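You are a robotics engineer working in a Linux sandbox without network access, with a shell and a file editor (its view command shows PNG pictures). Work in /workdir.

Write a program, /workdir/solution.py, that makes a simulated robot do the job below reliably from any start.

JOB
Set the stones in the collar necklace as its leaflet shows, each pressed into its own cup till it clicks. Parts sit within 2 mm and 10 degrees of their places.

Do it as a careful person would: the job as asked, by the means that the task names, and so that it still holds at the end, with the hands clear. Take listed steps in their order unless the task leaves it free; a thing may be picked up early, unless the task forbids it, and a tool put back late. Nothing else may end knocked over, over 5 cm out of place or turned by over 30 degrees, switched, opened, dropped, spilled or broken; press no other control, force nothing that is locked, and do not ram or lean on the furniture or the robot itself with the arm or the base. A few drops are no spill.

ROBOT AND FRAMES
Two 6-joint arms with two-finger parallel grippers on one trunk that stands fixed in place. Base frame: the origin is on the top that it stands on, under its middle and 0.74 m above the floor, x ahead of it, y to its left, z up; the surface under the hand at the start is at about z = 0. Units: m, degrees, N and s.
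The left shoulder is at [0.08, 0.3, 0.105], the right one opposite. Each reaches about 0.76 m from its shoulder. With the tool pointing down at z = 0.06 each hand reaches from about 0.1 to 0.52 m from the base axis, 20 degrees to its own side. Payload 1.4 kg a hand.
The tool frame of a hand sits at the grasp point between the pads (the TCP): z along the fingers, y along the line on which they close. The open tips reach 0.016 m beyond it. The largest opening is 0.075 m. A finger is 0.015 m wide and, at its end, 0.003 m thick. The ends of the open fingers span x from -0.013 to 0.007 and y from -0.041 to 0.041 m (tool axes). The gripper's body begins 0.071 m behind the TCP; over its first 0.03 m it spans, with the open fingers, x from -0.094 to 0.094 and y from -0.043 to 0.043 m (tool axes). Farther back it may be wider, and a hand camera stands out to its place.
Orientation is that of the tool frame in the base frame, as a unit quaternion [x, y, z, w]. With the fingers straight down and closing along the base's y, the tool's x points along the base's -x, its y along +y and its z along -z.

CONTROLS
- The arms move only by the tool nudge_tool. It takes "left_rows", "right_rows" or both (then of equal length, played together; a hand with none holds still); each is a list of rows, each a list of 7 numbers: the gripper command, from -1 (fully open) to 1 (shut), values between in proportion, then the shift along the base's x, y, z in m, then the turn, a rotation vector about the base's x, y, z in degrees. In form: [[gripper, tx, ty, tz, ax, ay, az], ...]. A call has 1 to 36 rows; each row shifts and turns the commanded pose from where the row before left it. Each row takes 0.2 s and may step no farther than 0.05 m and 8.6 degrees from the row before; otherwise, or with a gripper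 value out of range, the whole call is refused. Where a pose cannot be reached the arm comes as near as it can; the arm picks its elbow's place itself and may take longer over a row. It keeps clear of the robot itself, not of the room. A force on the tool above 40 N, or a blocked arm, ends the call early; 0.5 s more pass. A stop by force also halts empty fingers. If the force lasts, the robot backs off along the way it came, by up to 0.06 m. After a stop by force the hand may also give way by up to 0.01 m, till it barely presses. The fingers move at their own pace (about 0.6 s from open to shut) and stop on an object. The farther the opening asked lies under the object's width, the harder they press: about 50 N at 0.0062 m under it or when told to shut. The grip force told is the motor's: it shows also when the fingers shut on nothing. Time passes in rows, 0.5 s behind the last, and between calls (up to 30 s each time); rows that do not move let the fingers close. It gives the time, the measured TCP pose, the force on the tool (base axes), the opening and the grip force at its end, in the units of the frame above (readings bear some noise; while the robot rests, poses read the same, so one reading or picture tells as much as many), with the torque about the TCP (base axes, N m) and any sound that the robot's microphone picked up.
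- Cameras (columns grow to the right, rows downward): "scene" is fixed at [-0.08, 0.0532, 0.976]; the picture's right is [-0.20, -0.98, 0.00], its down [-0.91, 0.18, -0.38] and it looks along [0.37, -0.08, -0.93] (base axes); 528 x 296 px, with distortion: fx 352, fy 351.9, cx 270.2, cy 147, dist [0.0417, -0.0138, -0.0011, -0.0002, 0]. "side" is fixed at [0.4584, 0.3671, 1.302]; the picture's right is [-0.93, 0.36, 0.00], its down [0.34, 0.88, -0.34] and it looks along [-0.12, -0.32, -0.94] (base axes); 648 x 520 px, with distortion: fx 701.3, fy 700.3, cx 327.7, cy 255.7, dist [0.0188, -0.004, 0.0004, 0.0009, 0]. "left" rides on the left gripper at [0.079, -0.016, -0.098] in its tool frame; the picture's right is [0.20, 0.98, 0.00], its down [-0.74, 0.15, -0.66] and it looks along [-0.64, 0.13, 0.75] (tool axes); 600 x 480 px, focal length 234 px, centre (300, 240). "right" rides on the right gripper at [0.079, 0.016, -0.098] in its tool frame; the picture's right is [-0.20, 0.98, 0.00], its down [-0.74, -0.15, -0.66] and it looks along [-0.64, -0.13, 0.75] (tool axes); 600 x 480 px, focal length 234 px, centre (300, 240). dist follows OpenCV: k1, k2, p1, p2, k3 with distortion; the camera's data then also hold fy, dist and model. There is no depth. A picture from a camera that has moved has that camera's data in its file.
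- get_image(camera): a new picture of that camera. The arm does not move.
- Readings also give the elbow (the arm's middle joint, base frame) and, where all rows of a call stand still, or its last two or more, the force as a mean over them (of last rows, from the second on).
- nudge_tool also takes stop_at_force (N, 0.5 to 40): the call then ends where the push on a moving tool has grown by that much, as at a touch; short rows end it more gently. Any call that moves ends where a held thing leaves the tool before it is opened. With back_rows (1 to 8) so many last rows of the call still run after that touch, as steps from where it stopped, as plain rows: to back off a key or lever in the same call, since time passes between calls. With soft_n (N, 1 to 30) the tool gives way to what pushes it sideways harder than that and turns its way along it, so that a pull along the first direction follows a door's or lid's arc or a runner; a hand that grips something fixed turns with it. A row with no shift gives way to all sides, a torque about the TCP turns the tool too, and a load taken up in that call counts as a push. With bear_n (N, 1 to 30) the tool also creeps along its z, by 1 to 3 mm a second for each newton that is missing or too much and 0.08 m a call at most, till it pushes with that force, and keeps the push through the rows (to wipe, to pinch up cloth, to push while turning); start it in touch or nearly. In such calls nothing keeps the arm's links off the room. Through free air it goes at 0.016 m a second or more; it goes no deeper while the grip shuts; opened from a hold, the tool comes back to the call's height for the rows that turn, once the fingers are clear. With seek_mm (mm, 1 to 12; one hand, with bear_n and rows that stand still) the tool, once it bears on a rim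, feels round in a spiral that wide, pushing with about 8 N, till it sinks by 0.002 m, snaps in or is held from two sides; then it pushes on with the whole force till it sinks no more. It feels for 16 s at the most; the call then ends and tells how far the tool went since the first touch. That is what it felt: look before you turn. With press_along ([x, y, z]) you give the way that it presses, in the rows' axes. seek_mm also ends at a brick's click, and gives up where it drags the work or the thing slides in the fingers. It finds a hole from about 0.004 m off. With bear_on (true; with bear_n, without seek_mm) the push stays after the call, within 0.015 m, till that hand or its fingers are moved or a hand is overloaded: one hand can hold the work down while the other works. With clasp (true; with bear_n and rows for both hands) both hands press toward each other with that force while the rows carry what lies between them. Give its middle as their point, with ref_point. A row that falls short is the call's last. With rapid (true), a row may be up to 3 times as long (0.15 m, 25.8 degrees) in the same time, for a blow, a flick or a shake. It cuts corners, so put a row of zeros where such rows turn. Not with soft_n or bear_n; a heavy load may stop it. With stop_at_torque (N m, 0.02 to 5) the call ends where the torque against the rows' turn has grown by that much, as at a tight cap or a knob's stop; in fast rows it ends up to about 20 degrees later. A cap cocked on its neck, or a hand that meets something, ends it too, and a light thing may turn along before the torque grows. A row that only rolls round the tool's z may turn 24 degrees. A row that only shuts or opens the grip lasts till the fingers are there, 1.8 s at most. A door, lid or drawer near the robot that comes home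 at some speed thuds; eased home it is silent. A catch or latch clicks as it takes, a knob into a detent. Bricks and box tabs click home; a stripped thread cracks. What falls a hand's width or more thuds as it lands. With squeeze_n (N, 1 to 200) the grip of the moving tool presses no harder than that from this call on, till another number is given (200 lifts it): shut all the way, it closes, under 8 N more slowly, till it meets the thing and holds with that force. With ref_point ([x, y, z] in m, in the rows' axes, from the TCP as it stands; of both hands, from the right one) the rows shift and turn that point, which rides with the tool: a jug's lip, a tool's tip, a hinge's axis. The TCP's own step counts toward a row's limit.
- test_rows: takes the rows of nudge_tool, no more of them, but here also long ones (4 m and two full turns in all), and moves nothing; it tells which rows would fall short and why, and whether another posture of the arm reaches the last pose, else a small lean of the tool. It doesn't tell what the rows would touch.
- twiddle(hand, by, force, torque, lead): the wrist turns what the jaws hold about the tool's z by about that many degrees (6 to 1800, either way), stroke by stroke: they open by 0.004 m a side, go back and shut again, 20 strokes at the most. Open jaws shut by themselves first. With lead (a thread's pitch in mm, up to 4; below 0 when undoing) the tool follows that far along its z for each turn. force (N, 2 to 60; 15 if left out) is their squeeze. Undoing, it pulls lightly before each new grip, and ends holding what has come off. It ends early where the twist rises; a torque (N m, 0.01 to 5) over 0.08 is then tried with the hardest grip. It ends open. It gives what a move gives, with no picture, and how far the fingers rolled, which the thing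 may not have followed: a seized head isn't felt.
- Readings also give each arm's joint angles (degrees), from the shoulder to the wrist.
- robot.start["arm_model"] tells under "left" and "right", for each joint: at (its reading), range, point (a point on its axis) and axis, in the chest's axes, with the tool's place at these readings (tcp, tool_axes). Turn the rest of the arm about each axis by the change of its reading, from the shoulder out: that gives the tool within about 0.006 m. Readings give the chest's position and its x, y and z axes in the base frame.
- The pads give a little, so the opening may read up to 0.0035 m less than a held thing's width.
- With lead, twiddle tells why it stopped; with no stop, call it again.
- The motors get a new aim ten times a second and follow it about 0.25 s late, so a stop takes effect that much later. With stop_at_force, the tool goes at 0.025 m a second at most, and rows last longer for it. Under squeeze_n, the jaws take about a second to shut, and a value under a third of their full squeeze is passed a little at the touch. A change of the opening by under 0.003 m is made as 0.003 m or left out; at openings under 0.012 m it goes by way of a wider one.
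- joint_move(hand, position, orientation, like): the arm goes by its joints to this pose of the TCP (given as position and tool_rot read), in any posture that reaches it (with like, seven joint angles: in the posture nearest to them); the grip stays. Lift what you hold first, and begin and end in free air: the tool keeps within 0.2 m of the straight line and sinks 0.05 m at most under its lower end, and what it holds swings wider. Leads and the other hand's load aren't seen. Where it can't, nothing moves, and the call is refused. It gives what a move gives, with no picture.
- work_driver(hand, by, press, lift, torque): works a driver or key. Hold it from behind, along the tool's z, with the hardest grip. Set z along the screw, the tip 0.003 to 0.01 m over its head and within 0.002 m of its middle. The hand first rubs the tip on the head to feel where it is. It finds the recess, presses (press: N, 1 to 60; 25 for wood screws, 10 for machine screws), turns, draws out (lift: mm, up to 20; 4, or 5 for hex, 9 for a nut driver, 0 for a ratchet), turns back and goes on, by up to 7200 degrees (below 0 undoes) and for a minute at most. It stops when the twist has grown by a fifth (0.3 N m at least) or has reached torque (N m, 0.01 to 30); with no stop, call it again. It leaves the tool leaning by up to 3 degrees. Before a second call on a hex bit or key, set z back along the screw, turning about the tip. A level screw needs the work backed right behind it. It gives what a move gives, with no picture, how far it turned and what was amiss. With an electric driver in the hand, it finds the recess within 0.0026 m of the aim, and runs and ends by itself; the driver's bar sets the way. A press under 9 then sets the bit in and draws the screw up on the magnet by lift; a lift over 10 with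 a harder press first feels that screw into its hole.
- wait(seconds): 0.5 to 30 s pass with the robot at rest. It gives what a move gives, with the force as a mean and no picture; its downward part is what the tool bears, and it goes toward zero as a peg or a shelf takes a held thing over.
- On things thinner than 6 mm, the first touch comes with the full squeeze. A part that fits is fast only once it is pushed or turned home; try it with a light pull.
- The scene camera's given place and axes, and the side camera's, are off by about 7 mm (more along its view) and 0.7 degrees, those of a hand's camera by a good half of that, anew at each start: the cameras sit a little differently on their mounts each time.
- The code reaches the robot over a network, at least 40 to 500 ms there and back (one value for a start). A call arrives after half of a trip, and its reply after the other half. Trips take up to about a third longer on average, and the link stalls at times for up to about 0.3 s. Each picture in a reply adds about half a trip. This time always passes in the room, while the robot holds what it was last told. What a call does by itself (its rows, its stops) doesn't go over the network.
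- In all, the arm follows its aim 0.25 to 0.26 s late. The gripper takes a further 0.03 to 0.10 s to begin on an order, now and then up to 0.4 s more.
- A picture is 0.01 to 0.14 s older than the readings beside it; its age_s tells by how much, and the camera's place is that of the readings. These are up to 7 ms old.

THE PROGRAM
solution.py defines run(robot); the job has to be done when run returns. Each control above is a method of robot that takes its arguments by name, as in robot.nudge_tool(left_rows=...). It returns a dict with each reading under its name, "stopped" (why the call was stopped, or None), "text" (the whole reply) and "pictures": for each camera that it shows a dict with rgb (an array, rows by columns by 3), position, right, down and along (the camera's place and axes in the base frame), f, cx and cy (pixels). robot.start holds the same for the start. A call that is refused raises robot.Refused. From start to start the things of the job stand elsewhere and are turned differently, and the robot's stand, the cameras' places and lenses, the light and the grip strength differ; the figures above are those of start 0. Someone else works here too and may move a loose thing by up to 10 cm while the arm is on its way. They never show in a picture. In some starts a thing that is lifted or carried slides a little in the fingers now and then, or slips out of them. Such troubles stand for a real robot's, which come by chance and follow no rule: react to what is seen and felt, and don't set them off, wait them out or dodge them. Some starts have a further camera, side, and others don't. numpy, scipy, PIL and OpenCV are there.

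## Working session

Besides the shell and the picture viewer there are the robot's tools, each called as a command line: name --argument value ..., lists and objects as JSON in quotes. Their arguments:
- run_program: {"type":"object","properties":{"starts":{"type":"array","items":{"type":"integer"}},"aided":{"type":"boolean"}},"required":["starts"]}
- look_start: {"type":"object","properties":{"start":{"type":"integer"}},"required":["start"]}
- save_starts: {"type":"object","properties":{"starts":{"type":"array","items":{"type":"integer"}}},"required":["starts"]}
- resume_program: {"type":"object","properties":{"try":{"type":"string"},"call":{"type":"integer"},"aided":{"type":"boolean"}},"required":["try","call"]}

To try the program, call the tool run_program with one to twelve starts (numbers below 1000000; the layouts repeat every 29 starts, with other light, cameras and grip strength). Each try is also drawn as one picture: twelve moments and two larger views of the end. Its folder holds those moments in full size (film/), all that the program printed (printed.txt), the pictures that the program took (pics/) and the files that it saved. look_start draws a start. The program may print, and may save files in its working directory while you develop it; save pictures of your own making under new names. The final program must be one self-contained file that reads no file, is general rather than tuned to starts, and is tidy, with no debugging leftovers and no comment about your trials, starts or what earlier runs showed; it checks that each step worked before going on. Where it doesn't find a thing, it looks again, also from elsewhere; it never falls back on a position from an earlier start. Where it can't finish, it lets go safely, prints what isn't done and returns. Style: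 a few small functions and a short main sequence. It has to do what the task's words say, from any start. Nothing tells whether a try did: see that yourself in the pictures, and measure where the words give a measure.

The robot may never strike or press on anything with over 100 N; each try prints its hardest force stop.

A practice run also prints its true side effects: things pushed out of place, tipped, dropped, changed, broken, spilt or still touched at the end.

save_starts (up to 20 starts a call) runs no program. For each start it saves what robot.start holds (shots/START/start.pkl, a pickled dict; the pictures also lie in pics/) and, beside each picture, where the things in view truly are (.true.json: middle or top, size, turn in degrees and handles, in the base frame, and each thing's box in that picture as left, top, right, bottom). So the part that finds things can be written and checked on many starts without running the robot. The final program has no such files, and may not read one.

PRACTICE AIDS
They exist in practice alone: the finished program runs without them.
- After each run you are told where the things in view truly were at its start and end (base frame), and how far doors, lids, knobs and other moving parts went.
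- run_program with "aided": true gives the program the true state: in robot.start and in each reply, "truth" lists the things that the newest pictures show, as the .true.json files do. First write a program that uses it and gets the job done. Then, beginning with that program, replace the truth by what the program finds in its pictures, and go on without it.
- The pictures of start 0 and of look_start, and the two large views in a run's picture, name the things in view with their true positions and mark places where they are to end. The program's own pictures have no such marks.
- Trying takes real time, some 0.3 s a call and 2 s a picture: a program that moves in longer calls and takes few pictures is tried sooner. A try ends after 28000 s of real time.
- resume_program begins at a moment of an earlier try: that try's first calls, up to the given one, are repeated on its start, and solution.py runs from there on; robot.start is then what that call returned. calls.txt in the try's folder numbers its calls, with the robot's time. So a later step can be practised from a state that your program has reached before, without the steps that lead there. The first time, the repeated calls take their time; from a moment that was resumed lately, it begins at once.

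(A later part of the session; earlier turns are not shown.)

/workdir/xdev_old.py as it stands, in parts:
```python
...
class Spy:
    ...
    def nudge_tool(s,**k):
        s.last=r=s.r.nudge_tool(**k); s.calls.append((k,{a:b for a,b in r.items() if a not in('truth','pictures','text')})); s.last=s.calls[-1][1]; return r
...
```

```bash
cd /workdir && cat xdev.py stub.py; echo ------; cat tmp/ed.py; echo -----; cat tmp/sm.py; echo -----; cat tmp/lg.sh; echo ----; cat tmp/pr2.py; echo -----; cat tmp/pl.py; echo ----; nproc; free -g
```

```text
"dev harness: logs what the job does against the truth (aided runs)"
import pickle, time, glob, json, os, sys, functools, traceback
import job as J, hand as HM
from job import *
np.set_printoptions(linewidth=200,suppress=True,precision=1)
def boards(): return {int(k):np.array(v) for k,v in json.load(open('/workdir/tmp/boards.json')).items()}
def true_place(t,s): return np.array(t['centre'])-boards()[int(s)%29]
S=dict(depth=0,truth=None,pic=0,stack=[],t=0,file=None,views=None,b=None,heard=[],ncall=0)
def say(*a):
    if S['file']: print(f"{S['t']:6.0f} #{S['ncall']:<4d} "+'  '*len(S['stack'])+' '.join(str(x) for x in a),file=S['file'],flush=True)
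class Spy:
    def __init__(s,r): s.r=r; s.start=r.start; s.Refused=r.Refused
    def __getattr__(s,n):
        f=getattr(s.r,n)
        def g(**k):
            S['ncall']+=1
            try: r=f(**k)
            except s.Refused as e: say('REFUSED',n,str(e)[:200]); raise
            S['t']=r.get('time_s',S['t']); S['last']=r
            if n=='get_image': S['pic']+=1; S['truth']=r.get('truth') or S['truth']; S['rgb']=list(r['pictures'].values())[0]['rgb']
            if n=='test_rows':
                if 'fall short' in r['text']: say('oracle no',r['text'][r['text'].find('('):][:70])
            else:
                if r.get('stopped'): say('STOPPED',r['stopped'][:170])
                if r.get('heard'): say('HEARD',r['heard'])
                if 'fell short' in r['text'] or 'fall short' in r['text']: say('SHORT',r['text'][:200])
            if 'bear_n' in k:
                side='left' if 'left_rows' in k else 'right'; say('bear',k['bear_n'],r.get(side+'_mean force'),r[side+'_position'])
            return r
        return g
def mm(v): return (np.asarray(v)*1000).round(1)
def vs(colour,pose):
    p=apply(pose,[4.7*MM*(CUT[colour]=='drop'),0,7.4*MM]); out=f'{colour} {mm(p)} tilt {angle(pose[:3,2],UP):.0f} yaw {np.degrees(np.arctan2(pose[1,0],pose[0,0])):.0f}'
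    T=[t for t in S['truth'] or [] if t['name'].startswith(colour) and 'stone' in t['name']]
    if T:
        t=min(T,key=lambda t:length(np.array(t['centre'])-S['b']-p)); out+=f" | true{mm(np.array(t['centre'])-S['b']-p).round()} tilt {t['tilt']} yaw {t['yaw']:.0f}"
    return out
def wrap(owner,name,before=None,after=None):
    f=getattr(owner,name)
    @functools.wraps(f)
    def g(*a,**k):
        if before: say(name,before(*a,**k))
        S['stack'].append(name); t0=time.process_time()
        try: r=f(*a,**k)
        finally: S['stack'].pop()
        if after: say(name+':',after(r,*a,**k))
        return r
    setattr(owner,name,g)
def dump(kind,**d):
    if S['views']: pickle.dump(dict(kind=kind,**d),S['views']); S['views'].flush()
def install():
    look=Hand.look
    def look2(self,*a,**k):
        v=look(self,*a,**k); v.id=S['pic']
        dump('view',id=v.id,call=S['ncall'],side=self.side,tool=v.tool,camera=v.camera,agreeing=v.agreeing,width=self.width(),stack=list(S['stack']),truth=S['truth'],q=self.q,aim=self.aim,x=self.calibration.x.copy(),board=self.board(),
             held=self.held and (self.held.colour,self.held.pose.copy()),stones=[(s.colour,s.pose.copy()) for s in self.stones],force=self.reply[self.side+'_wrist_force'],b=S['b'])
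        S['view']=v
        if k.get('touching'): say('touch',v.id,v.agreeing,'base',mm((v.tool@self.held.pose)[:3,3]),'F',self.reply[self.side+'_wrist_force'],vs(self.held.colour,v.tool@self.held.pose))
        if 'settle' in S['stack']: say('look',v.id,v.agreeing,'err',mm(gap(S['target'],v.tool)[:3]),np.degrees(gap(S['target'],v.tool)[3:]).round(1),'lag',np.degrees(self.aim-self.q).round(1))
        return v
    Hand.look=look2
    settle=Hand.settle
    def settle2(self,target,*a,**k): S['target']=target; return settle(self,target,*a,**k)
    Hand.settle=settle2; wrap(Hand,'settle')
    def fitted(r,colour,place,views,*a,**k):
        dump('fit',colour=colour,place=place,views=[v.id for v in views],pose=r[0],score=r[1],lead=r[2],truth=S['truth'],b=S['b'],stack=list(S['stack']))
        return f'{[(v.id,v.agreeing) for v in views]} score {r[1]:.2f} lead {r[2]:.2f} match {colour_match(colour,r[0],views):.2f} '+vs(colour,r[0])
    wrap(J,'fit_stone',None,fitted)
    wrap(J,'inspect',None,lambda r,h,s,*a,**k:f'{h.side} {r}')
    wrap(J,'still_there',None,lambda r,s,v:f'{r} {v.id} {v.agreeing} '+vs(s.colour,s.pose))
    def planned(r,h,s,c,*a):
        if not r: return 'NONE'
        T=s.pose@r[0]; return f"reach {h.reach(s.middle()):.2f} slant {angle(T[:3,2],-UP):.0f} lean {np.degrees(np.arcsin(T[2,1])):.0f} w {r[1]*1e3:.1f} tip {mm(apply(r[0],TIP*UP))} q {np.degrees(h.joints(T)).round()}"
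    wrap(J,'plan_grasp',None,planned)
    wrap(J,'pick',None,lambda r,h,*a:f'{r} width {h.width()} '+(f'held {mm(h.held.middle())}' if h.held else ''))
    def held(r,h,v):
        dump('hold',view=v.id,colour=h.held.colour,pose=v.tool@h.held.pose)
        return f'{r} {v.id} {v.agreeing} held {mm(h.held.middle())} axis {h.held.pose[:3,2].round(2).tolist()} F {h.reply[h.side+"_wrist_force"]} base {mm((v.tool@h.held.pose)[:3,3])} '+vs(h.held.colour,v.tool@h.held.pose)
    wrap(J,'check_hold',None,held)
    wrap(J,'insert',lambda h,c:f'cup {mm(c.place)} collar {mm(h.collar()[:2,3])}',lambda r,*a:r)
    wrap(J,'put_down',lambda *a:'')
    so=Hand.set_opening
    def so2(self,o,*a,**k):
        r=so(self,o,*a,**k)
        if o==0: say('shut',self.width())
        return r
    Hand.set_opening=so2
    sf=Calibration.see_fingers
    def sf2(*a):
        r=sf(*a)
        if not r: say('FINGERS NOT SEEN')
        return r
    Calibration.see_fingers=sf2
    wrap(Job,'calibrate',None,lambda r,j,h:f'{h.side} {[v.agreeing for v in r]}')
    wrap(J,'let_go',None,lambda r,h:f'{r.colour} {mm(r.middle())} tilt {r.tilt():.0f} slant {angle(h.pose()[:3,2],-UP):.0f}')
    wrap(Hand,'press',None,None)
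    wrap(J,'seat',None,lambda r,h,c:f'{r} '+('SET' if c.stone else 'NOT SET'))
    wrap(Job,'survey',lambda j:'',lambda r,j:'\n'+'\n'.join('            '+vs(s.colour,s.pose) for s in j.stones))
    wrap(Job,'advance',lambda j,s,c,d:f'======== {c.colour} {mm(c.place[:2])} {d} from {s.colour} {mm(s.middle())}',lambda r,*a:r)
def harness(robot,run):
    S['file']=open('log.txt','w'); S['views']=open('views.pkl','wb'); S['truth']=robot.start.get('truth')
    p=find_board(list(robot.start['pictures'].values()))[:3,3]; S['b']=np.array([round((p[0]-.31)/.05)*.05+.31,round((p[1]+.02)/.05)*.05-.02,0])
    import re; m=re.search(r'start(\d+)',os.getcwd())
    if m: S['b']=boards()[int(m[1])%29]
    install(); t0=time.time()
    try: run(Spy(robot))
    except Exception: say(traceback.format_exc()); print(traceback.format_exc()[-600:])
    print(f"real {time.time()-t0:.0f}s cpu {time.process_time():.0f}s sim {S['t']:.0f}s calls {S['ncall']} pics {S['pic']}")
def load(n,s):
    d=glob.glob(f'/workdir/runs/{n:03d}_start{s}')[0]; f=open(d+'/views.pkl','rb'); out=[]
    while True:
        try: out.append(pickle.load(f))
        except Exception: break
    pics=sorted(glob.glob(d+'/pics/*.png'),key=lambda p:int(os.path.basename(p).split('_')[0])); pics=[p for p in pics if int(os.path.basename(p).split('_')[0])>0]
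    V={e['id']:e for e in out if e['kind']=='view'}
    for e in V.values(): e['path']=pics[e['id']-1] if e['id']<=len(pics) else None
    return V,[e for e in out if e['kind']!='view']
def view(e):
    rgb=cv2.imread(e['path'])[...,::-1].copy(); mount=inv(e['tool'])@e['camera']
    v=View(rgb,e['tool'],mount,hand_mask(mount,e['width']),e['agreeing']); v.rgb=rgb; v.id=e['id']; return v
def overlay(v,cut,pose,half=30,z=3,gain=True):
    c=project(v.camera,apply(pose,[MIDDLE[cut]]))[0]
    im=cv2.resize(cv2.getRectSubPix(v.rgb,(2*half,2*half),tuple(map(float,c)))[...,::-1],None,fx=z,fy=z,interpolation=cv2.INTER_CUBIC)
    im=np.clip(im*min(3,230/np.percentile(im,97)),0,255).astype(np.uint8).copy()
    pts,n=outlines(cut,pose[None],v.camera); px=(project(v.camera,pts[0])-c)*z+half*z-0.5
    for p,ok in zip(px,unhidden(v,pts[0])): cv2.circle(im,tuple((p*16).astype(int).tolist()),14,(0,255,255) if ok else (0,0,255),-1,cv2.LINE_AA,4)
    return im
import os; os.environ['OMP_NUM_THREADS']=os.environ['OPENBLAS_NUM_THREADS']='1'
import sys; sys.path.insert(0,'/workdir')
import xdev, job
def run(robot): xdev.harness(robot,job.run)
------
def sub(path,a,b,count=1):
    s=open(path).read(); assert a in s,(path,a[:60]); open(path,'w').write(s.replace(a,b,count))
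def between(path,start,end,new):
    s=open(path).read(); i=s.index(start); j=s.index(end,i) if end else len(s); open(path,'w').write(s[:i]+new+s[j:])
-----
"one line per advance"
import sys,re,glob
run=int(sys.argv[1])
for s in sys.argv[2].split(','):
    L=open(f'/workdir/runs/{run:03d}_start{s}/log.txt').read().split('\n'); out=[]; cur=None
    for l in L:
        if 'advance ====' in l:
            m=re.search(r'^\s*(\d+) #(\d+).*==== (\w+) \[(.*?)\] (\d+) from (\w+)',l); cur=[f'#{m[2]} {m[6][:2]}']; out.append(cur)
        elif re.search(r'#\d+\s+survey $',l): cur=['SURVEY']; out.append(cur)
        elif cur is None: continue
        elif 'fit_stone:' in l:
            m=re.search(r'tilt (\d+) yaw.*true\[(.*?)\] tilt (\d+)',l)
            if m:
                e=max(abs(float(x)) for x in m[2].split())
                cur.append(f't{m[1]}' + (f'(true{m[3]})' if abs(int(m[1])-int(m[3]))>12 else '')+(f'(e{e:.0f})' if e>2 else ''))
        elif 'inspect:' in l: cur.append(l.split('inspect: ')[1][0].upper()+('' if 'True' in l else '-noview' if 'None' in l else '-lost'))
        elif 'plan_grasp: NONE' in l: cur.append('noplan')
        elif 'still_there: False' in l: cur.append('moved')
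        elif 'pick: False' in l: cur.append('nopick')
        elif 'STOPPED' in l: cur.append('SLIP' if 'left the tool' in l else 'STOP')
        elif ' touch ' in l: cur.append('z'+re.search(r'base \[\s*\S+\s+\S+\s+(\S+?)\s*\]',l)[1])
        elif 'insert: False' in l: cur.append('noins')
        elif re.search(r'put_down $',l): cur.append('put')
        elif ' bear ' in l and ' bear 1 ' not in l: cur.append('b'+l.split('bear ')[1].split()[0])
        elif 'seat: True' in l: cur.append('SET')
        elif 'check_hold: False' in l: cur.append('nohold')
    print('==',s); print(' | '.join(re.sub(r'(b\d+ )+(b\d+)',r'\2',' '.join(c)) for c in out))
-----
#!/bin/bash
# lg.sh RUN START FROM TO
awk -v a=$3 -v b=$4 '{n=substr($2,2)+0; if(n>=a&&n<=b)print}' runs/$(printf %03d $1)_start$2/log.txt | grep -v "settle\| look \|oracle no" | sed 's/  */ /g' | cut -c1-${5:-200}; echo
----
import sys,re; sys.path.insert(0,'/workdir')
from xdev import *
run=int(sys.argv[1]); rows=[]
for s in map(int,sys.argv[2].split(',')):
    V,E=load(run,s); L=open(f'/workdir/runs/{run:03d}_start{s}/log.txt').read().split('\n')
    for i,l in enumerate(L):
        m=re.search(r' touch (\d+) ',l)
        if not m: continue
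        e=V[int(m[1])]; res=None; f=0
        for l2 in L[i+1:i+9]:
            if 'HEARD snap' in l2: res=True
            b=re.search(r'bear (\d+) ',l2)
            if b and int(b[1])>5: f=int(b[1])
            if 'check_hold' in l2 or 'insert' in l2: break
        if not f: continue
        T=e['tool']; tips=np.vstack([finger(k,e['width'])[0] for k in (1,-1)]); z=apply(T,tips)[:,2].min()
        S_=T@e['held'][1]; c=e['held'][0]; p=apply(S_,[4.7*MM*(c=='pink'),0,7.4*MM]); b=boards()[s%29]
        t=min([t for t in e['truth'] if t['name'].startswith(c) and 'stone' in t['name']],key=lambda t:length(np.array(t['centre'])-b-p))
        rows.append((z*1e3,s,int(m[1]),c,e['side'][0],S_[2,3]*1e3,angle(T[:3,2],-UP),t['tilt'],t['foot_top_z'],f,res))
rows.sort()
for r in rows:
    if not r[-1] or r[-2]>16 or r[0]<20.2: print('tipz %.1f s%d v%d %s %s base %.1f slant %.0f tilt %s %s f%d %s'%r)
ok=[r[0] for r in rows if r[-1]]; print(len(rows),len(ok),np.percentile(ok,[0,10,25,50,75,100]))
-----
import sys; sys.path.insert(0,'/workdir')
from job import *
import time, json
from tl import truth,start
np.set_printoptions(linewidth=200,suppress=True,precision=1)
B={int(k):np.array(v) for k,v in json.load(open('/workdir/tmp/boards.json')).items()}
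class Mock:
    Refused=RuntimeError
    def __init__(s,st): s.start=st
    def test_rows(s,**k): return dict(text='ok')
def mk(t,s):
    c=t['name'].split()[0]; cut=CUT[c]; p=np.array(t['centre'])-B[s]
    spin=dict(round=0,square=45,oval=90,drop=60)[cut] if 10<t['tilt']<170 else 0
    R=Rotation.from_euler('ZYZ',[t['yaw'],t['tilt'],spin],degrees=True).as_matrix()
    if 10<t['tilt']<60:
        ex=np.abs(p[:2])-BOARD_HALF; k=np.argmax(ex); R=Rotation.from_euler('ZYZ',[np.degrees(np.arctan2(*(np.eye(2)[k]*np.sign(p[k]))[::-1])),t['tilt'],spin],degrees=True).as_matrix()
    T=frame(R,p)@frame(p=-MIDDLE[cut])
    if not 10<t['tilt']<60: T[2,3]+=ground_height(p)-apply(T,SHAPE[cut])[:,2].min()
    return Stone(c,T)
for s in map(int,sys.argv[1].split(',')):
    st=start(s); job=Job(Mock(st))
    for h in job.hands:
        h.calibration.nominal_base=inv(frame(p=B[s])); h.aim=h.q=PARKED
    job.stones+=[mk(t,s) for t in truth(s) if 'stone' in t['name']]
    out=[]
    for cup in job.cups:
        stone=job.next_stone(cup); t0=time.time(); res='NONE'
        for h in job.hands_for(stone,cup):
            plan=plan_grasp(h,stone,cup,0)
            if plan:
                hold,w,path=plan; T=stone.pose@hold
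                job.stones.remove(stone)
                ce=cup.effort(h,hold[None],[w+2*GAP]).min(); P,c=rightings(stone.cut,hold[None],np.array([w+2*GAP])); k=c[0].argmin()
                job.stones.append(stone)
                res=f"{h.side[0]} r{h.reach(stone.middle()):.2f} sl{angle(T[:3,2],-UP):.0f} ln{np.degrees(np.arcsin(T[2,1])):.0f} w{w*1e3:.0f} tip{apply(hold,TIP*UP)[2]*1e3:.1f} e{h.effort(T[None],w+2*GAP,stone)[0]:.0f} "+(f'cup{ce:.0f}' if stone.tilt()<10 else f'->{angle((P[0,k]@inv(hold))[:3,2],UP):.0f}')
                break
        if len(sys.argv)>2 or stone.tilt()>10 or 'inf' in res or 'NONE' in res: out.append(f'{cup.colour[:2]}{stone.tilt():.0f} {res} {time.time()-t0:.1f}s')
        stone.pose=cup.seats[0]; cup.stone=stone
    print(s,' | '.join(out))
import resource; print('maxrss MB',resource.getrusage(resource.RUSAGE_SELF).ru_maxrss//1024)
----
2
               total        used        free      shared  buff/cache   available
Mem:               3           0           3           0           0           3
Swap:              0           0           0
```

```bash
cd /workdir && for s in 58 62; do n=$(grep "HEARD.*pop" runs/021_start$s/log.txt | head -1 | awk '{print substr($2,2)}'); tmp/lg.sh 21 $s $((n-8)) $((n+6)) 220; done; python3 tmp/pr2.py 21 58,59,61,62,64,66,67,68
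```

```text
 572 #274 touch 103 292 base [ -9.9 -31.7 13.4] F [1.1, -2.0, 2.9] red [-10. -31.6 20.8] tilt 1 yaw 60 | true[ 3. -0. 1.] tilt 0 yaw -167
 575 #275 bear 10 [2.2, -4.68, 9.75] [0.3515, -0.0523, 0.0362]
 578 #276 bear 16 [0.4, -3.45, 15.1] [0.3513, -0.0521, 0.035]
 582 #277 HEARD snap
 582 #277 bear 23 [-1.59, -2.21, 21.48] [0.351, -0.052, 0.0342]
 586 #278 HEARD pop
 586 #278 bear 1 [-6.99, 7.42, 8.28] [0.3515, -0.052, 0.0361]
 586 #278 insert: True
 590 #280 let_go: red [ -7.9 -31.3 18.9] tilt 3 slant 1
 591 #281 seat: True SET
 591 #281 advance: True
 591 #281 advance ======== teal [ 7.8 56.1] 0 from teal [-20.1 204.1 17.6]

 1881 #793 touch 276 145 base [-51.7 1.8 14.5] F [2.7, -3.5, 4.4] blue [-51.7 1.9 21.9] tilt 0 yaw 179 | true[1. 0. 0.] tilt 1 yaw -91
 1885 #794 bear 10 [3.99, -5.31, 10.44] [0.257, -0.0727, 0.0362]
 1888 #795 bear 16 [3.52, -3.41, 15.05] [0.2567, -0.0724, 0.0346]
 1892 #796 HEARD snap
 1892 #796 bear 23 [2.77, -1.45, 21.54] [0.2565, -0.0727, 0.0337]
 1896 #797 HEARD pop
 1896 #797 bear 1 [-3.33, 6.87, 7.83] [0.257, -0.0725, 0.0353]
 1896 #797 insert: True
 1898 #798 HEARD snap
 1900 #799 let_go: blue [-52.3 0.7 19.7] tilt 2 slant 1
 1902 #800 seat: True SET
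 1902 #800 advance: True

tipz 18.8 s61 v118 teal l base 14.3 slant 11 tilt 0 [0.014, 0.029] f16 True
tipz 18.9 s67 v280 blue l base 13.6 slant 5 tilt 1 [0.014, 0.03] f30 None
tipz 19.0 s67 v275 blue l base 13.7 slant 5 tilt 1 [0.014, 0.03] f30 None
tipz 19.0 s67 v269 blue l base 14.1 slant 5 tilt 1 [0.014, 0.03] f30 None
tipz 19.0 s59 v244 blue r base 13.6 slant 11 tilt 1 [0.014, 0.03] f30 None
tipz 19.0 s66 v245 blue l base 13.5 slant 1 tilt 1 [0.014, 0.03] f16 True
tipz 19.1 s67 v89 teal l base 14.5 slant 21 tilt 2 [0.014, 0.03] f30 None
tipz 19.2 s58 v246 blue l base 14.1 slant 1 tilt 1 [0.014, 0.03] f30 None
tipz 19.2 s67 v75 teal l base 14.2 slant 20 tilt 1 [0.014, 0.029] f30 None
tipz 19.3 s58 v250 blue l base 13.7 slant 1 tilt 1 [0.014, 0.03] f30 None
tipz 19.3 s67 v82 teal l base 14.2 slant 20 tilt 2 [0.014, 0.03] f30 None
tipz 19.3 s59 v205 pink r base 13.8 slant 25 tilt 1 [0.014, 0.03] f30 None
tipz 19.5 s64 v162 green r base 14.1 slant 1 tilt 1 [0.014, 0.029] f10 True
tipz 19.5 s68 v146 purple l base 14.1 slant 16 tilt 1 [0.014, 0.029] f16 True
tipz 19.5 s58 v96 red l base 13.6 slant 1 tilt 1 [0.014, 0.029] f30 None
tipz 19.5 s58 v103 red l base 13.4 slant 1 tilt 0 [0.014, 0.029] f23 True
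tipz 19.5 s67 v211 green l base 14.6 slant 1 tilt 1 [0.014, 0.029] f30 None
tipz 19.6 s59 v216 pink r base 13.9 slant 26 tilt 12 [0.012, 0.034] f30 None
tipz 19.6 s59 v135 purple l base 14.5 slant 1 tilt 0 [0.014, 0.029] f16 True
tipz 19.7 s62 v188 purple l base 14.0 slant 10 tilt 1 [0.014, 0.029] f16 True
tipz 19.8 s67 v223 green l base 14.8 slant 1 tilt 1 [0.014, 0.029] f30 None
tipz 19.8 s62 v264 blue l base 13.9 slant 1 tilt 1 [0.014, 0.03] f30 None
tipz 19.8 s68 v60 red l base 13.7 slant 1 tilt 1 [0.014, 0.029] f16 True
tipz 19.8 s67 v217 green l base 14.9 slant 1 tilt 1 [0.014, 0.029] f30 None
tipz 19.8 s62 v254 blue l base 14.1 slant 1 tilt 1 [0.014, 0.03] f30 None
tipz 19.9 s66 v209 green l base 14.2 slant 0 tilt 0 [0.014, 0.029] f16 True
tipz 19.9 s62 v261 blue l base 14.0 slant 1 tilt 1 [0.014, 0.03] f30 None
tipz 19.9 s59 v122 white r base 14.7 slant 5 tilt 0 [0.014, 0.029] f16 True
tipz 19.9 s62 v276 blue l base 14.5 slant 1 tilt 1 [0.014, 0.03] f23 True
tipz 19.9 s62 v164 white r base 14.7 slant 6 tilt 1 [0.014, 0.029] f16 True
tipz 20.0 s66 v125 white r base 15.4 slant 10 tilt 0 [0.014, 0.029] f16 True
tipz 20.0 s68 v174 pink r base 14.1 slant 1 tilt 1 [0.014, 0.029] f16 True
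tipz 20.0 s64 v69 teal l base 14.2 slant 1 tilt 0 [0.014, 0.029] f16 True
tipz 20.1 s58 v229 pink l base 14.0 slant 1 tilt 1 [0.014, 0.029] f16 True
tipz 20.1 s61 v233 blue r base 14.1 slant 1 tilt 4 [0.014, 0.031] f30 None
tipz 20.1 s68 v163 green r base 14.6 slant 1 tilt 1 [0.014, 0.029] f16 True
tipz 20.1 s67 v153 white r base 14.8 slant 1 tilt 1 [0.014, 0.029] f16 True
tipz 20.1 s61 v200 pink r base 13.9 slant 1 tilt 0 [0.014, 0.029] f16 True
tipz 20.2 s61 v107 teal l base 14.0 slant 10 tilt 0 [0.014, 0.029] f10 True
tipz 20.3 s68 v108 white r base 15.0 slant 16 tilt 1 [0.014, 0.029] f23 True
tipz 20.5 s59 v209 pink r base 14.7 slant 26 tilt 7 [0.013, 0.032] f30 None
tipz 20.9 s59 v253 blue r base 15.9 slant 12 tilt 2 [0.016, 0.032] f30 None
tipz 21.5 s59 v249 blue r base 16.4 slant 12 tilt 2 [0.016, 0.032] f30 None
tipz 22.3 s58 v270 blue l base 16.9 slant 7 tilt 3 [0.016, 0.032] f30 None
tipz 23.0 s61 v230 blue r base 16.7 slant 2 tilt 2 [0.016, 0.032] f30 None
tipz 23.0 s58 v291 blue l base 16.9 slant 2 tilt 2 [0.016, 0.033] f30 None
tipz 23.4 s66 v150 white r base 17.3 slant 1 tilt 1 [0.017, 0.032] f30 None
130 104 [18.8 19.9 20.3 20.7 21.1 23.5]
```

```bash
cd /workdir && python3 tmp/sm.py 21 58,59,61,62,64,66,67,68
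```

```text
== 58
SURVEY | #72 te t119(true0)(e62) t135(true0)(e60) R-lost | SURVEY | #144 te t0 R z14.7 b16 SET | #174 re t0 R noins put | #203 re t0 L z14.7 b16 SET | #234 re t0 L z13.6 b30 z13.4 b23 SET | #281 te t0 L z15.1 b16 SET | #314 te t90 t89 L put | #343 te t83 t85 R put | #374 te t0 R z14.8 b16 SET | #403 wh t0 L z15.5 b16 SET | #437 wh t0 R z15.1 b16 SET | #479 pu t0 L z14.4 b16 SET | #519 pu t0 L z14.9 b16 SET | #558 gr t0 L z17. z14.1 b10 SET | #595 gr t0 R z14.7 b10 SET | #628 pi t0 L z14. b16 SET | #659 bl t0 L z16.5 z14.1 b30 z13.7 b30 noins put | #729 bl t0(e3) L z17.3 z17.2 z16.9 b30 noins put | #783 bl t0(e3) L z17.1 z17.1 z16.9 b30 noins put | #839 bl t0 L z17.6 z16.7 b10 SET
== 59
SURVEY | #72 te t0 L z15.3 b16 SET | #104 re t90 L put | #132 re t0 L z14.5 b16 SET | #168 re t0 R z14.7 b16 SET | #205 te t0 L z14.4 b16 SET | #244 te t0 R z15.4 b16 SET | #274 wh t0 R z15.7 b16 SET | #301 wh t0 R noplan t0 t0 L noplan | #359 wh t0 t0 R z14.7 b16 SET | #424 pu t0 L z14.5 b16 SET | #462 pu t0 t0 L SLIP noins | SURVEY | #580 pu t0 L z14.5 b16 SET | #612 gr t0 L z14.7 b16 SET | #639 gr t0 R z14.7 b16 SET | #671 pi STOP t0 R z13.8 b30 z14.7 b30 z13.9 b30 noins put | #762 pi t0(e13) t0(e13) R z15.1 b16 SET | #795 bl t0(e10) R z13.6 b30 z16.4 b30 z15.9 b30 noins put | #874 bl t0(e13) R z14.7 b16 SET
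== 61
SURVEY | #72 te t0 t0 R noins put | #104 te t0 R z14.8 b16 SET | #133 re t0 R z14.7 b16 SET | #162 re t139 t138 L put | #195 re t178 R put | #219 re t90 L put | #243 re t0 R z14.6 b16 SET | #277 te t0 L z14. b10 SET | #304 te t0 L z14.3 b16 SET | #335 wh t0 R z15.3 b16 SET | #372 wh t0 R z15. b16 SET | #407 pu t0 L z14.8 b10 SET | #448 pu t0 L z15. b16 SET | #478 gr t0 t0 R z14.9 b16 SET | #526 gr t0 L z15.4 b10 SET | #559 pi t0 R z13.9 b16 SET | #593 bl t33 t33 R put | #644 bl t0 R z16.7 z16.7 b30 z14.1 b30 noins put | #713 bl t0 R z17.4 z14.2 b16 SET
== 62
SURVEY | #72 te t0 R z14.8 b16 SET | #102 re t0 L z14.8 b16 SET | #141 re t136 R put | #165 re t88 t88 R put SLIP | SURVEY | #245 re t90 R put | #267 re t0 R z14.8 b16 SET | #294 te t0 L z14.7 b16 SET | #326 te t0 L z17.3 z16.6 b10 SET | #377 wh t0 R z14.9 b16 SET | #417 wh t0 R z14.7 b16 SET | #454 pu t0 R z14.6 b10 SET | #486 pu t0 L z14. b16 SET | #526 gr t0 L z15.1 b16 SET | #553 gr t180 R put | #579 gr t91 R put | #598 gr t0 R z15.7 b16 SET | #631 pi t88 R put | #657 pi t0 R z17.7 z14.7 b16 SET | #695 bl t0 L z14.1 b30 z14. b30 z13.9 b30 noins put | #768 bl t0 L z14.5 b23 SET
== 64
SURVEY | #72 te t0 R z15. b16 SET | #100 re t0 L z14.7 b16 SET | #137 re t0 R z15. b16 SET | #169 te t0 L z14.2 b16 SET | #203 te t89 L put | #224 te t86 t87 R put | #252 te t0 R z14.4 b16 SET | #279 wh t0 R z15.6 b16 SET | #316 wh t0 R z14.1 b16 SET | #348 pu STOP t0 L z13.7 b16 SET | #412 pu t0 L z15.3 b16 SET | #445 gr t0 L z14.8 b16 SET | #474 gr t0 R z14.1 b10 SET | #508 pi t0 t0 R z14.6 b16 SET | #544 bl t0 L z13.9 b16 SET
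== 66
SURVEY | #72 te t0 R z14.8 b10 SET | #107 re t0 R z14.6 b16 SET | #144 re t87 t88 L put | #173 re t0 L z17.3 z14.2 b16 SET | #222 te t0 L z14.5 b16 SET | #255 te t0 L noins put | #282 te t0 L z14.7 b16 SET | #308 wh t0 R z15.4 b16 SET | #342 wh t0 R z16.9 z17.4 z17.3 b30 noins put | #410 wh t0 R z17.6 z14.9 b16 SET | #458 pu t0 L z14.7 b16 SET | #496 pu t0 L z14. b16 SET | #536 gr t0 L z14.2 b16 SET | #569 gr t0 R z17.5 z16.7 b16 SET | #614 pi t0 R z14.7 b16 SET | #648 bl t0 L z13.5 b16 SET
== 67
SURVEY | #72 te t0 L z14.4 b16 SET | #102 re t0 t0 L z14.8 b16 SET | #137 re t0 R z14.4 b16 SET | #169 te t111(true0) t0 L z14.2 b30 z14.2 b30 z14.5 b30 noins put | #260 te t0 L z15.5 b16 SET | #294 te t165(true180)(e3) t165(true180)(e3) L put | #321 te t86 R put | #347 te t0 R z14.4 b16 SET | #374 wh t0 R z15.3 b16 SET | #405 wh t0 R z14.8 b16 SET | #436 pu t0 L z14.3 b16 SET | #468 pu t0 R z14.7 b16 SET | #504 gr t132(true0)(e57) t138(true0)(e52) L-lost | SURVEY | #575 gr t0 L z14.6 b30 z14.9 b30 z14.8 b30 noins put | #648 gr t0(e3) L z15.3 b16 SET | #673 gr t0 R z16.9 z14.3 b16 SET | #720 pi t0(e3) R z15. b16 SET | #760 bl t0 L z14.1 b30 z13.7 b30 z13.6 b30 noins put | #833 bl t0(e3) R z14.5 b16 SET
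== 68
SURVEY | #72 te t0 L noins put | #102 te t0 L z14.4 b16 SET | #131 re t0 L z13.7 b16 SET | #162 re t0 R z14.7 b16 SET | #196 te t0 L z13.8 b16 SET | #232 te t0 R z15. b16 SET | #268 wh t0 R z15. b23 SET | #304 wh t0 R z14.8 b16 SET | #335 pu t0 L z14.8 b16 SET | #373 pu t0 L z16.3 z14.1 b16 SET | #418 gr t0 L z15. b16 SET | #445 gr t0 R z14.6 b16 SET | #475 pi t0 R z14.1 b16 SET | #506 bl t34 t34 R put | #540 bl t0 R z14.9 b16 SET
```

```bash
cd /workdir && ls runs/021_start58 | head -20; sed -n 272,284p runs/021_start58/calls.txt | cut -c1-400; grep -h "bear 1 " runs/021_start*/log.txt | sed 's/.*bear 1 //' | awk -F']' '{print $1}' | tr -d '[,' | python3 -c "
import sys,numpy as np
a=np.loadtxt(sys.stdin); print(len(a)); print('lat',np.percentile(np.hypot(a[:,0],a[:,1]),[0,10,50,90,100])); print('z',np.percentile(a[:,2],[0,10,50,90,100]))"
```

```text
calls.txt
film
film.png
log.txt
pics
printed.txt
solution.py
views.pkl
272 566.7 s get_image
273 571.6 s nudge_tool
274 571.8 s get_image
275 575.2 s nudge_tool
276 578.3 s nudge_tool
277 581.5 s nudge_tool
278 585.8 s nudge_tool
279 588.0 s nudge_tool
280 590.1 s nudge_tool
281 591.0 s joint_move
282 593.0 s joint_move
283 596.2 s nudge_tool
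284 596.4 s get_image
130
lat [ 0.24698178  1.60285501  4.42466007  9.2382001  11.46881424]
z [ 5.14   5.837  6.16  10.    10.63 ]
```

```bash
cd /workdir && cat > solution.py <<'EOF'
import numpy as np
def show(tag,r):
    print(tag,r['time_s'],r['left_position'],r['left_tool_rot'],'F',r.get('left_mean force'),'T',r['left_wrist_torque'],r.get('heard'),r.get('stopped'))
def run(robot):
    r=robot.start; show('start',r); print(r['text'][:900])
    Z=[[1,0,0,0,0,0,0]]
    r=robot.nudge_tool(left_rows=Z*12,bear_n=5,soft_n=2,press_along=[0,0,-1]); show('bear5soft',r); print(r['text'][:900])
    r=robot.nudge_tool(left_rows=Z*12,bear_n=3,soft_n=2,press_along=[0,0,-1]); show('bear3soft',r)
    g=1-2*0.025/0.075
    r=robot.nudge_tool(left_rows=[[g,0,0,0,0,0,0]]*4); show('open',r)
    r=robot.nudge_tool(left_rows=[[g,0,0,0.008,0,0,0]]*4+[[g,0,0,0,0,0,0]]*2); show('up',r)
EOF
```

```text
(no output)
```

resume_program --try "021_start58" --call 277

```text
start 58: the program ran to its end; ended at 592 s after 4 calls; force stops 0; side effects: none; picture: runs/022_start58/film.png
truly, at the start (base frame, m): teal round stone middle [0.514, 0.127, 0.008], turned 116.0 degrees; teal round stone middle [0.34, 0.184, 0.018], turned 158.0 degrees; teal round stone middle [0.412, -0.159, 0.018], turned 24.0 degrees; red round stone middle [0.496, 0.249, 0.008], turned 73.0 degrees; red round stone middle [0.509, -0.17, 0.008], turned -71.0 degrees; white round stone middle [0.177, -0.103, 0.008], turned 74.0 degrees; white round stone middle [0.411, 0.105, 0.018], turned 113.0 degrees; purple square stone middle [0.462, 0.193, 0.017], turned 77.0 degrees; purple square stone middle [0.222, 0.187, 0.017], turned 44.0 degrees; green square stone middle [0.168, -0.207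, 0.007], turned 168.0 degrees; green square stone middle [0.469, 0.107, 0.017], turned -6.0 degrees; blue oval stone middle [0.247, 0.277, 0.008], turned -116.0 degrees; pink drop stone middle [0.186, -0.002, 0.008], turned 118.0 degrees; teal t-shirt middle [0.356, -0.562, 0.036], its own corners (two of the hem, then the upper outer ends) [[0.36, -0.641, 0.005], [0.352, -0.569, 0.005], [0.454, -0.513, 0.005], [0.279, -0.617, 0.005]], the middle of its top edge [0.379, -0.478, 0.009], 20% lying open; white basket middle [0.365, -0.565, 0.043], turned 0.0 degrees; short brown ring cone middle [0.675, 0.295, 0.028], turned -90.0 degrees
truly, at the end (base frame, m): teal round stone middle [0.514, 0.127, 0.008], turned 116.0 degrees; teal round stone middle [0.341, 0.184, 0.018], turned 158.0 degrees; red round stone middle [0.353, -0.051, 0.022], turned -168.0 degrees; red round stone middle [0.352, 0.01, 0.021], turned -59.0 degrees; white round stone middle [0.177, -0.103, 0.008], turned 74.0 degrees; white round stone middle [0.412, 0.105, 0.018], turned 113.0 degrees; purple square stone middle [0.463, 0.193, 0.017], turned 77.0 degrees; purple square stone middle [0.223, 0.187, 0.017], turned 44.0 degrees; green square stone middle [0.168, -0.207, 0.007], turned 168.0 degrees; green square stone middle [0.47, 0.107, 0.017], turned -6.0 degrees; blue oval stone middle [0.247, 0.277, 0.008], turned -116.0 degrees; pink drop stone middle [0.186, -0.002, 0.008], turned 118.0 degrees; collar necklace middle [0.367, -0.021, 0.013], turned -89.0 degrees; black project board middle [0.361, -0.02, 0.01], turned -90.0 degrees; teal t-shirt middle [0.356, -0.562, 0.036], its own corners (two of the hem, then the upper outer ends) [[0.36, -0.641, 0.005], [0.352, -0.569, 0.005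], [0.454, -0.513, 0.005], [0.279, -0.617, 0.005]], the middle of its top edge [0.379, -0.478, 0.009], 20% lying open; white basket middle [0.365, -0.565, 0.043], turned 0.0 degrees
start 581.5 [0.3511, -0.0522, 0.0339] [0.973, 0.226, 0.039, 0.013] F [-1.58, -2.15, 21.59] T [0.33, 0.66, 0.07] snap None
time_s: 581.5
left_position: [0.3511, -0.0522, 0.0339]
left_tool_rot: [0.973, 0.226, 0.039, 0.013]
left_wrist_force: [-2.3, -1.9, 22.7]
left_mean force: [-1.58, -2.15, 21.59]
left_wrist_torque: [0.33, 0.66, 0.07]
left_grip_width: 0.0142
left_gripper_force: 49.9
left_joint angles: [57.3, 39.2, 0.0, 73.5, 64.3, 93.7, -96.7]
left_elbow: [0.1609, 0.1429, 0.31]
right_position: [0.2094, -0.4464, 0.1959]
right_tool_rot: [0.38, 0.916, -0.051, 0.12]
right_wrist_force: [1.5, -0.8, 1.2]
right_mean force: [0.26, -0.76, 0.49]
right_wrist_torque: [-0.01, 0.0, 0.01]
right_grip_width: 0.0234
right_gripper_force: 0.1
right_joint angles: [-44.4, -15.3, 0.0, 100.6, 79.7, 90.2, 0.6]
right_elbow: [0.0239, -0.265, 0.36]
left joints allow a turn about the tool's z of: [20.0, -220.0]
chest position: [-0.0, 0.0001, 0.105]
chest axes: [[1.0, 0.0, 0.0002], [0.0, 1.0, 0.0], [-0.0002, 0.0, 1.0]]
heard: snap
bear5soft 584.6 [0.3512, -0.0519, 0.036] [0.973, 0.226, 0.048, 0.019] F [-1.84, -0.51, 13.56] T [0.05, 0.12, -0.03] pop None
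time_s: 584.6
left_position: [0.3512, -0.0519, 0.036]
left_tool_rot: [0.973, 0.226, 0.048, 0.019]
left_wrist_force: [0.1, -2.3, 11.3]
left_mean force: [-1.84, -0.51, 13.56]
left_wrist_torque: [0.05, 0.12, -0.03]
left_grip_width: 0.0144
left_gripper_force: 50.1
left_joint angles: [57.5, 38.2, 0.0, 74.9, 62.9, 94.5, -96.5]
left_elbow: [0.1581, 0.145, 0.3131]
right_position: [0.2093, -0.4464, 0.1959]
right_tool_rot: [0.38, 0.916, -0.051, 0.12]
right_wrist_force: [-0.2, -0.8, 0.5]
right_mean force: [0.64, -0.55, 0.43]
right_wrist_torque: [0.01, 0.01, 0.0]
right_grip_width: 0.0234
right_gripper_force: 0.1
right_joint angles: [-44.4, -15.4, 0.0, 100.7, 79.7, 90.2, 0.6]
right_elbow: [0.0239, -0.265, 0.36]
left joints allow a turn about the tool's z of: [20.0, -220.0]
chest position: [-0.0, 0.0001, 0.105]
chest axes: [[1.0, 0.0, 0.0001], [0.0, 1.0, 0.0], [-0.0001, 0.0, 1.0]]
heard: pop
bear3soft 587.7 [0.3512, -0.0518, 0.0364] [0.973, 0.226, 0.048, 0.019] F [-1.71, 0.45, 7.27] T [0.02, 0.05, -0.03] None None
open 589.9 [0.3511, -0.0522, 0.0383] [0.973, 0.226, 0.05, 0.02] F [1.01, -1.72, 0.96] T [0.02, 0.04, -0.02] None None
up 591.8 [0.3504, -0.0517, 0.0482] [0.973, 0.226, 0.041, 0.013] F [-3.49, 4.68, -1.9] T [0.0, -0.08, 0.02] None None
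```

```bash
cd /workdir && cp stub.py solution.py
tmp/lg.sh 21 58 729 880 190 | grep -v "bear\|inspect\|shut"
```

```text
 1597 #729 let_go: blue [-100.6 139.3 17.9] tilt 0 slant 1
 1597 #729 advance: True
 1597 #729 advance ======== blue [-53. 0.] 0 from blue [-100.6 139.3 17.9]
 1609 #736 fit_stone: [(253, 89), (254, 44), (255, 26)] score 0.45 lead 0.09 match 0.97 blue [-102.8 138.4 18.3] tilt 0 yaw 22 | true[ 3. -1. -0.] tilt 0 yaw -70
 1609 #736 plan_grasp: reach 0.27 slant 5 lean -0 w 21.6 tip [-0.1 0. 6.2] q [ 38. 6. 120. 52. 96. 62.]
 1615 #738 still_there: True 256 167 blue [-102.4 138.5 18.4] tilt 0 yaw 23 | true[ 2. -2. -0.] tilt 0 yaw -70
 1629 #744 pick: True width 0.0204 held [-0.2 0. 14.3]
 1629 #744 insert cup [-53. 0. 13.4] collar [ 1.9 -1.1]
 1631 #746 check_hold: True 259 207 held [ 0.6 0.2 14.4] axis [-0.09, -0.0, -1.0] F [-4.3, 5.7, -1.7] base [-49.7 0.2 39.2] blue [-49.7 0.2 46.6] tilt 0 yaw 2 | true[ 3. -1. -1.] tilt 0 yaw 
 1646 #752 touch 262 154 base [-50.3 -2.9 17.3] F [1.3, -1.8, 6.0] blue [-50.4 -2.9 24.7] tilt 1 yaw 1 | true[ 3. -1. -1.] tilt 2 yaw -92
 1649 #755 check_hold: True 263 188 held [ 0.5 0.3 14.6] axis [-0.1, -0.0, -1.0] F [-3.3, 3.0, -2.7] base [-51.8 -0.9 36.6] blue [-51.8 -1. 44. ] tilt 1 yaw 1 | true[ 3. -2. -0.] tilt 1 yaw 
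 1668 #763 touch 267 147 base [-49.9 -4.1 17.2] F [-1.5, 1.2, 4.1] blue [-50. -4. 24.6] tilt 1 yaw 1 | true[ 3. -2. -1.] tilt 2 yaw -92
 1672 #766 check_hold: True 268 188 held [ 0.2 0.3 14.8] axis [-0.11, -0.01, -0.99] F [-2.4, 1.5, -1.2] base [-52.1 -1.3 38.6] blue [-52. -1.3 46. ] tilt 1 yaw 1 | true[ 3. -2. -0.] tilt 1 y
 1682 #770 touch 270 146 base [-49.8 -3.4 16.9] F [-0.6, 0.5, 5.1] blue [-49.9 -3.3 24.3] tilt 1 yaw 1 | true[ 3. -2. -0.] tilt 3 yaw -92
 1702 #777 insert: False
 1702 #777 seat: False NOT SET
 1702 #777 put_down 
 1702 #778 check_hold: True 271 161 held [-0.1 0.4 14.5] axis [-0.1, -0.01, -1.0] F [2.7, -3.3, -1.3] base [-52.5 0.2 28.3] blue [-52.4 0. 35.7] tilt 1 yaw 2 | true[ 2. -2. 0.] tilt 6 yaw -9
 1713 #783 let_go: blue [-99.7 139.2 18.5] tilt 0 slant 5
 1713 #783 advance: True
 1713 #783 advance ======== blue [-53. 0.] 0 from blue [-99.7 139.2 18.5]
 1730 #790 fit_stone: [(273, 48), (274, 89), (275, 153)] score 0.47 lead 0.21 match 0.97 blue [-99.6 139.3 18.1] tilt 0 yaw 135 | true[ 3. -1. -0.] tilt 0 yaw -134
 1730 #790 plan_grasp: reach 0.27 slant 0 lean 0 w 21.6 tip [ 0. -0. 6.2] q [ 43. 13. 111. 55. 91. -0.]
 1735 #792 still_there: True 276 154 blue [-99.2 139.8 18.3] tilt 0 yaw 135 | true[ 2. -2. -0.] tilt 0 yaw -134
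 1745 #796 pick: True width 0.0204 held [-0.7 0. 14.4]
 1745 #796 insert cup [-53. 0. 13.4] collar [ 1. -0.8]
 1748 #798 check_hold: True 278 206 held [-0.1 0.1 14.6] axis [-0.01, -0.0, -1.0] F [-5.0, 6.7, -2.4] base [-51.3 0.1 39.8] blue [-51.3 0.1 47.2] tilt 0 yaw -179 | true[ 3. -1. -0.] tilt 1 y
 1758 #802 touch 280 157 base [-50.6 -3.4 17.1] F [0.6, -0.2, 5.1] blue [-50.7 -3.3 24.5] tilt 1 yaw -179 | true[ 3. -2. -0.] tilt 2 yaw -89
 1761 #805 check_hold: True 281 191 held [ 0.1 0.3 14.7] axis [-0.01, 0.0, -1.0] F [-2.1, 1.7, -0.9] base [-52.7 -1.1 39.1] blue [-52.7 -1.1 46.5] tilt 0 yaw -178 | true[ 4. -2. -0.] tilt 1 
 1776 #811 touch 284 158 base [-50.6 -3.2 17.1] F [3.6, -3.7, 7.0] blue [-50.7 -3.1 24.5] tilt 1 yaw -179 | true[ 4. -2. -0.] tilt 2 yaw -90
 1779 #814 check_hold: True 285 180 held [-0.1 0.3 14.9] axis [-0.02, 0.0, -1.0] F [-1.4, 1.0, -0.5] base [-52.3 -1.1 37.2] blue [-52.2 -1.1 44.6] tilt 1 yaw -178 | true[ 3. -2. 0.] tilt 1 y
 1806 #826 touch 291 154 base [-51.1 -3.8 16.9] F [-0.8, 0.8, 3.3] blue [-51.2 -3.7 24.3] tilt 1 yaw -179 | true[ 3. -2. -0.] tilt 2 yaw -90
 1827 #833 insert: False
 1827 #833 seat: False NOT SET
 1827 #833 put_down 
 1827 #834 check_hold: True 292 151 held [-0.4 0.3 15.1] axis [-0.02, 0.0, -1.0] F [3.1, -5.1, -2.6] base [-54.4 -0.6 28.8] blue [-54.2 -0.8 36.2] tilt 2 yaw -178 | true[ 3. -2. -0.] tilt 2 
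 1838 #839 let_go: blue [-99.6 140.4 17.3] tilt 0 slant 1
 1838 #839 advance: True
 1838 #839 advance ======== blue [-53. 0.] 0 from blue [-99.6 140.4 17.3]
 1850 #846 fit_stone: [(294, 84), (295, 54), (296, 27)] score 0.46 lead 0.06 match 0.98 blue [-100.5 140.2 18.3] tilt 0 yaw 159 | true[ 2. -2. -0.] tilt 0 yaw -110
 1850 #846 plan_grasp: reach 0.27 slant 5 lean -0 w 21.6 tip [-2.9 0. 6.5] q [ 40. 9. 116. 50. 93. 21.]
 1854 #848 still_there: True 297 184 blue [-100. 140. 18.4] tilt 0 yaw 159 | true[ 2. -2. -0.] tilt 0 yaw -110
 1864 #852 pick: True width 0.0204 held [ 2.1 0. 14.6]
 1864 #852 insert cup [-53. 0. 13.4] collar [ 1.1 -0.6]
 1866 #854 check_hold: True 299 214 held [ 2.8 0.2 14.6] axis [-0.09, -0.0, -1.0] F [-4.2, 6.1, -2.4] base [-52.1 -0.3 40.6] blue [-52.1 -0.2 48. ] tilt 1 yaw -179 | true[ 3. -2. -1.] tilt 1
 1894 #866 touch 305 146 base [-50.8 -3.8 17.6] F [2.4, -2.4, 6.4] blue [-50.9 -3.7 25. ] tilt 1 yaw -179 | true[ 4. -2. -1.] tilt 1 yaw -87
 1897 #869 check_hold: True 306 190 held [ 2.6 0.2 15. ] axis [-0.09, 0.0, -1.0] F [-1.6, 2.9, -2.4] base [-53.4 -0.4 34.5] blue [-53.3 -0.4 41.9] tilt 1 yaw -178 | true[ 3. -2. 0.] tilt 0 y
 1907 #873 touch 308 161 base [-50.8 -2.5 16.7] F [-0.5, 1.3, 4.6] blue [-50.9 -2.5 24.1] tilt 1 yaw -179 | true[ 3. -2. -0.] tilt 3 yaw -88
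 1911 #874 HEARD snap
 1916 #875 insert: True
 1920 #877 let_go: blue [-52.2 -2.2 19.7] tilt 1 slant 5
 1921 #878 seat: True SET
 1921 #878 advance: True
```

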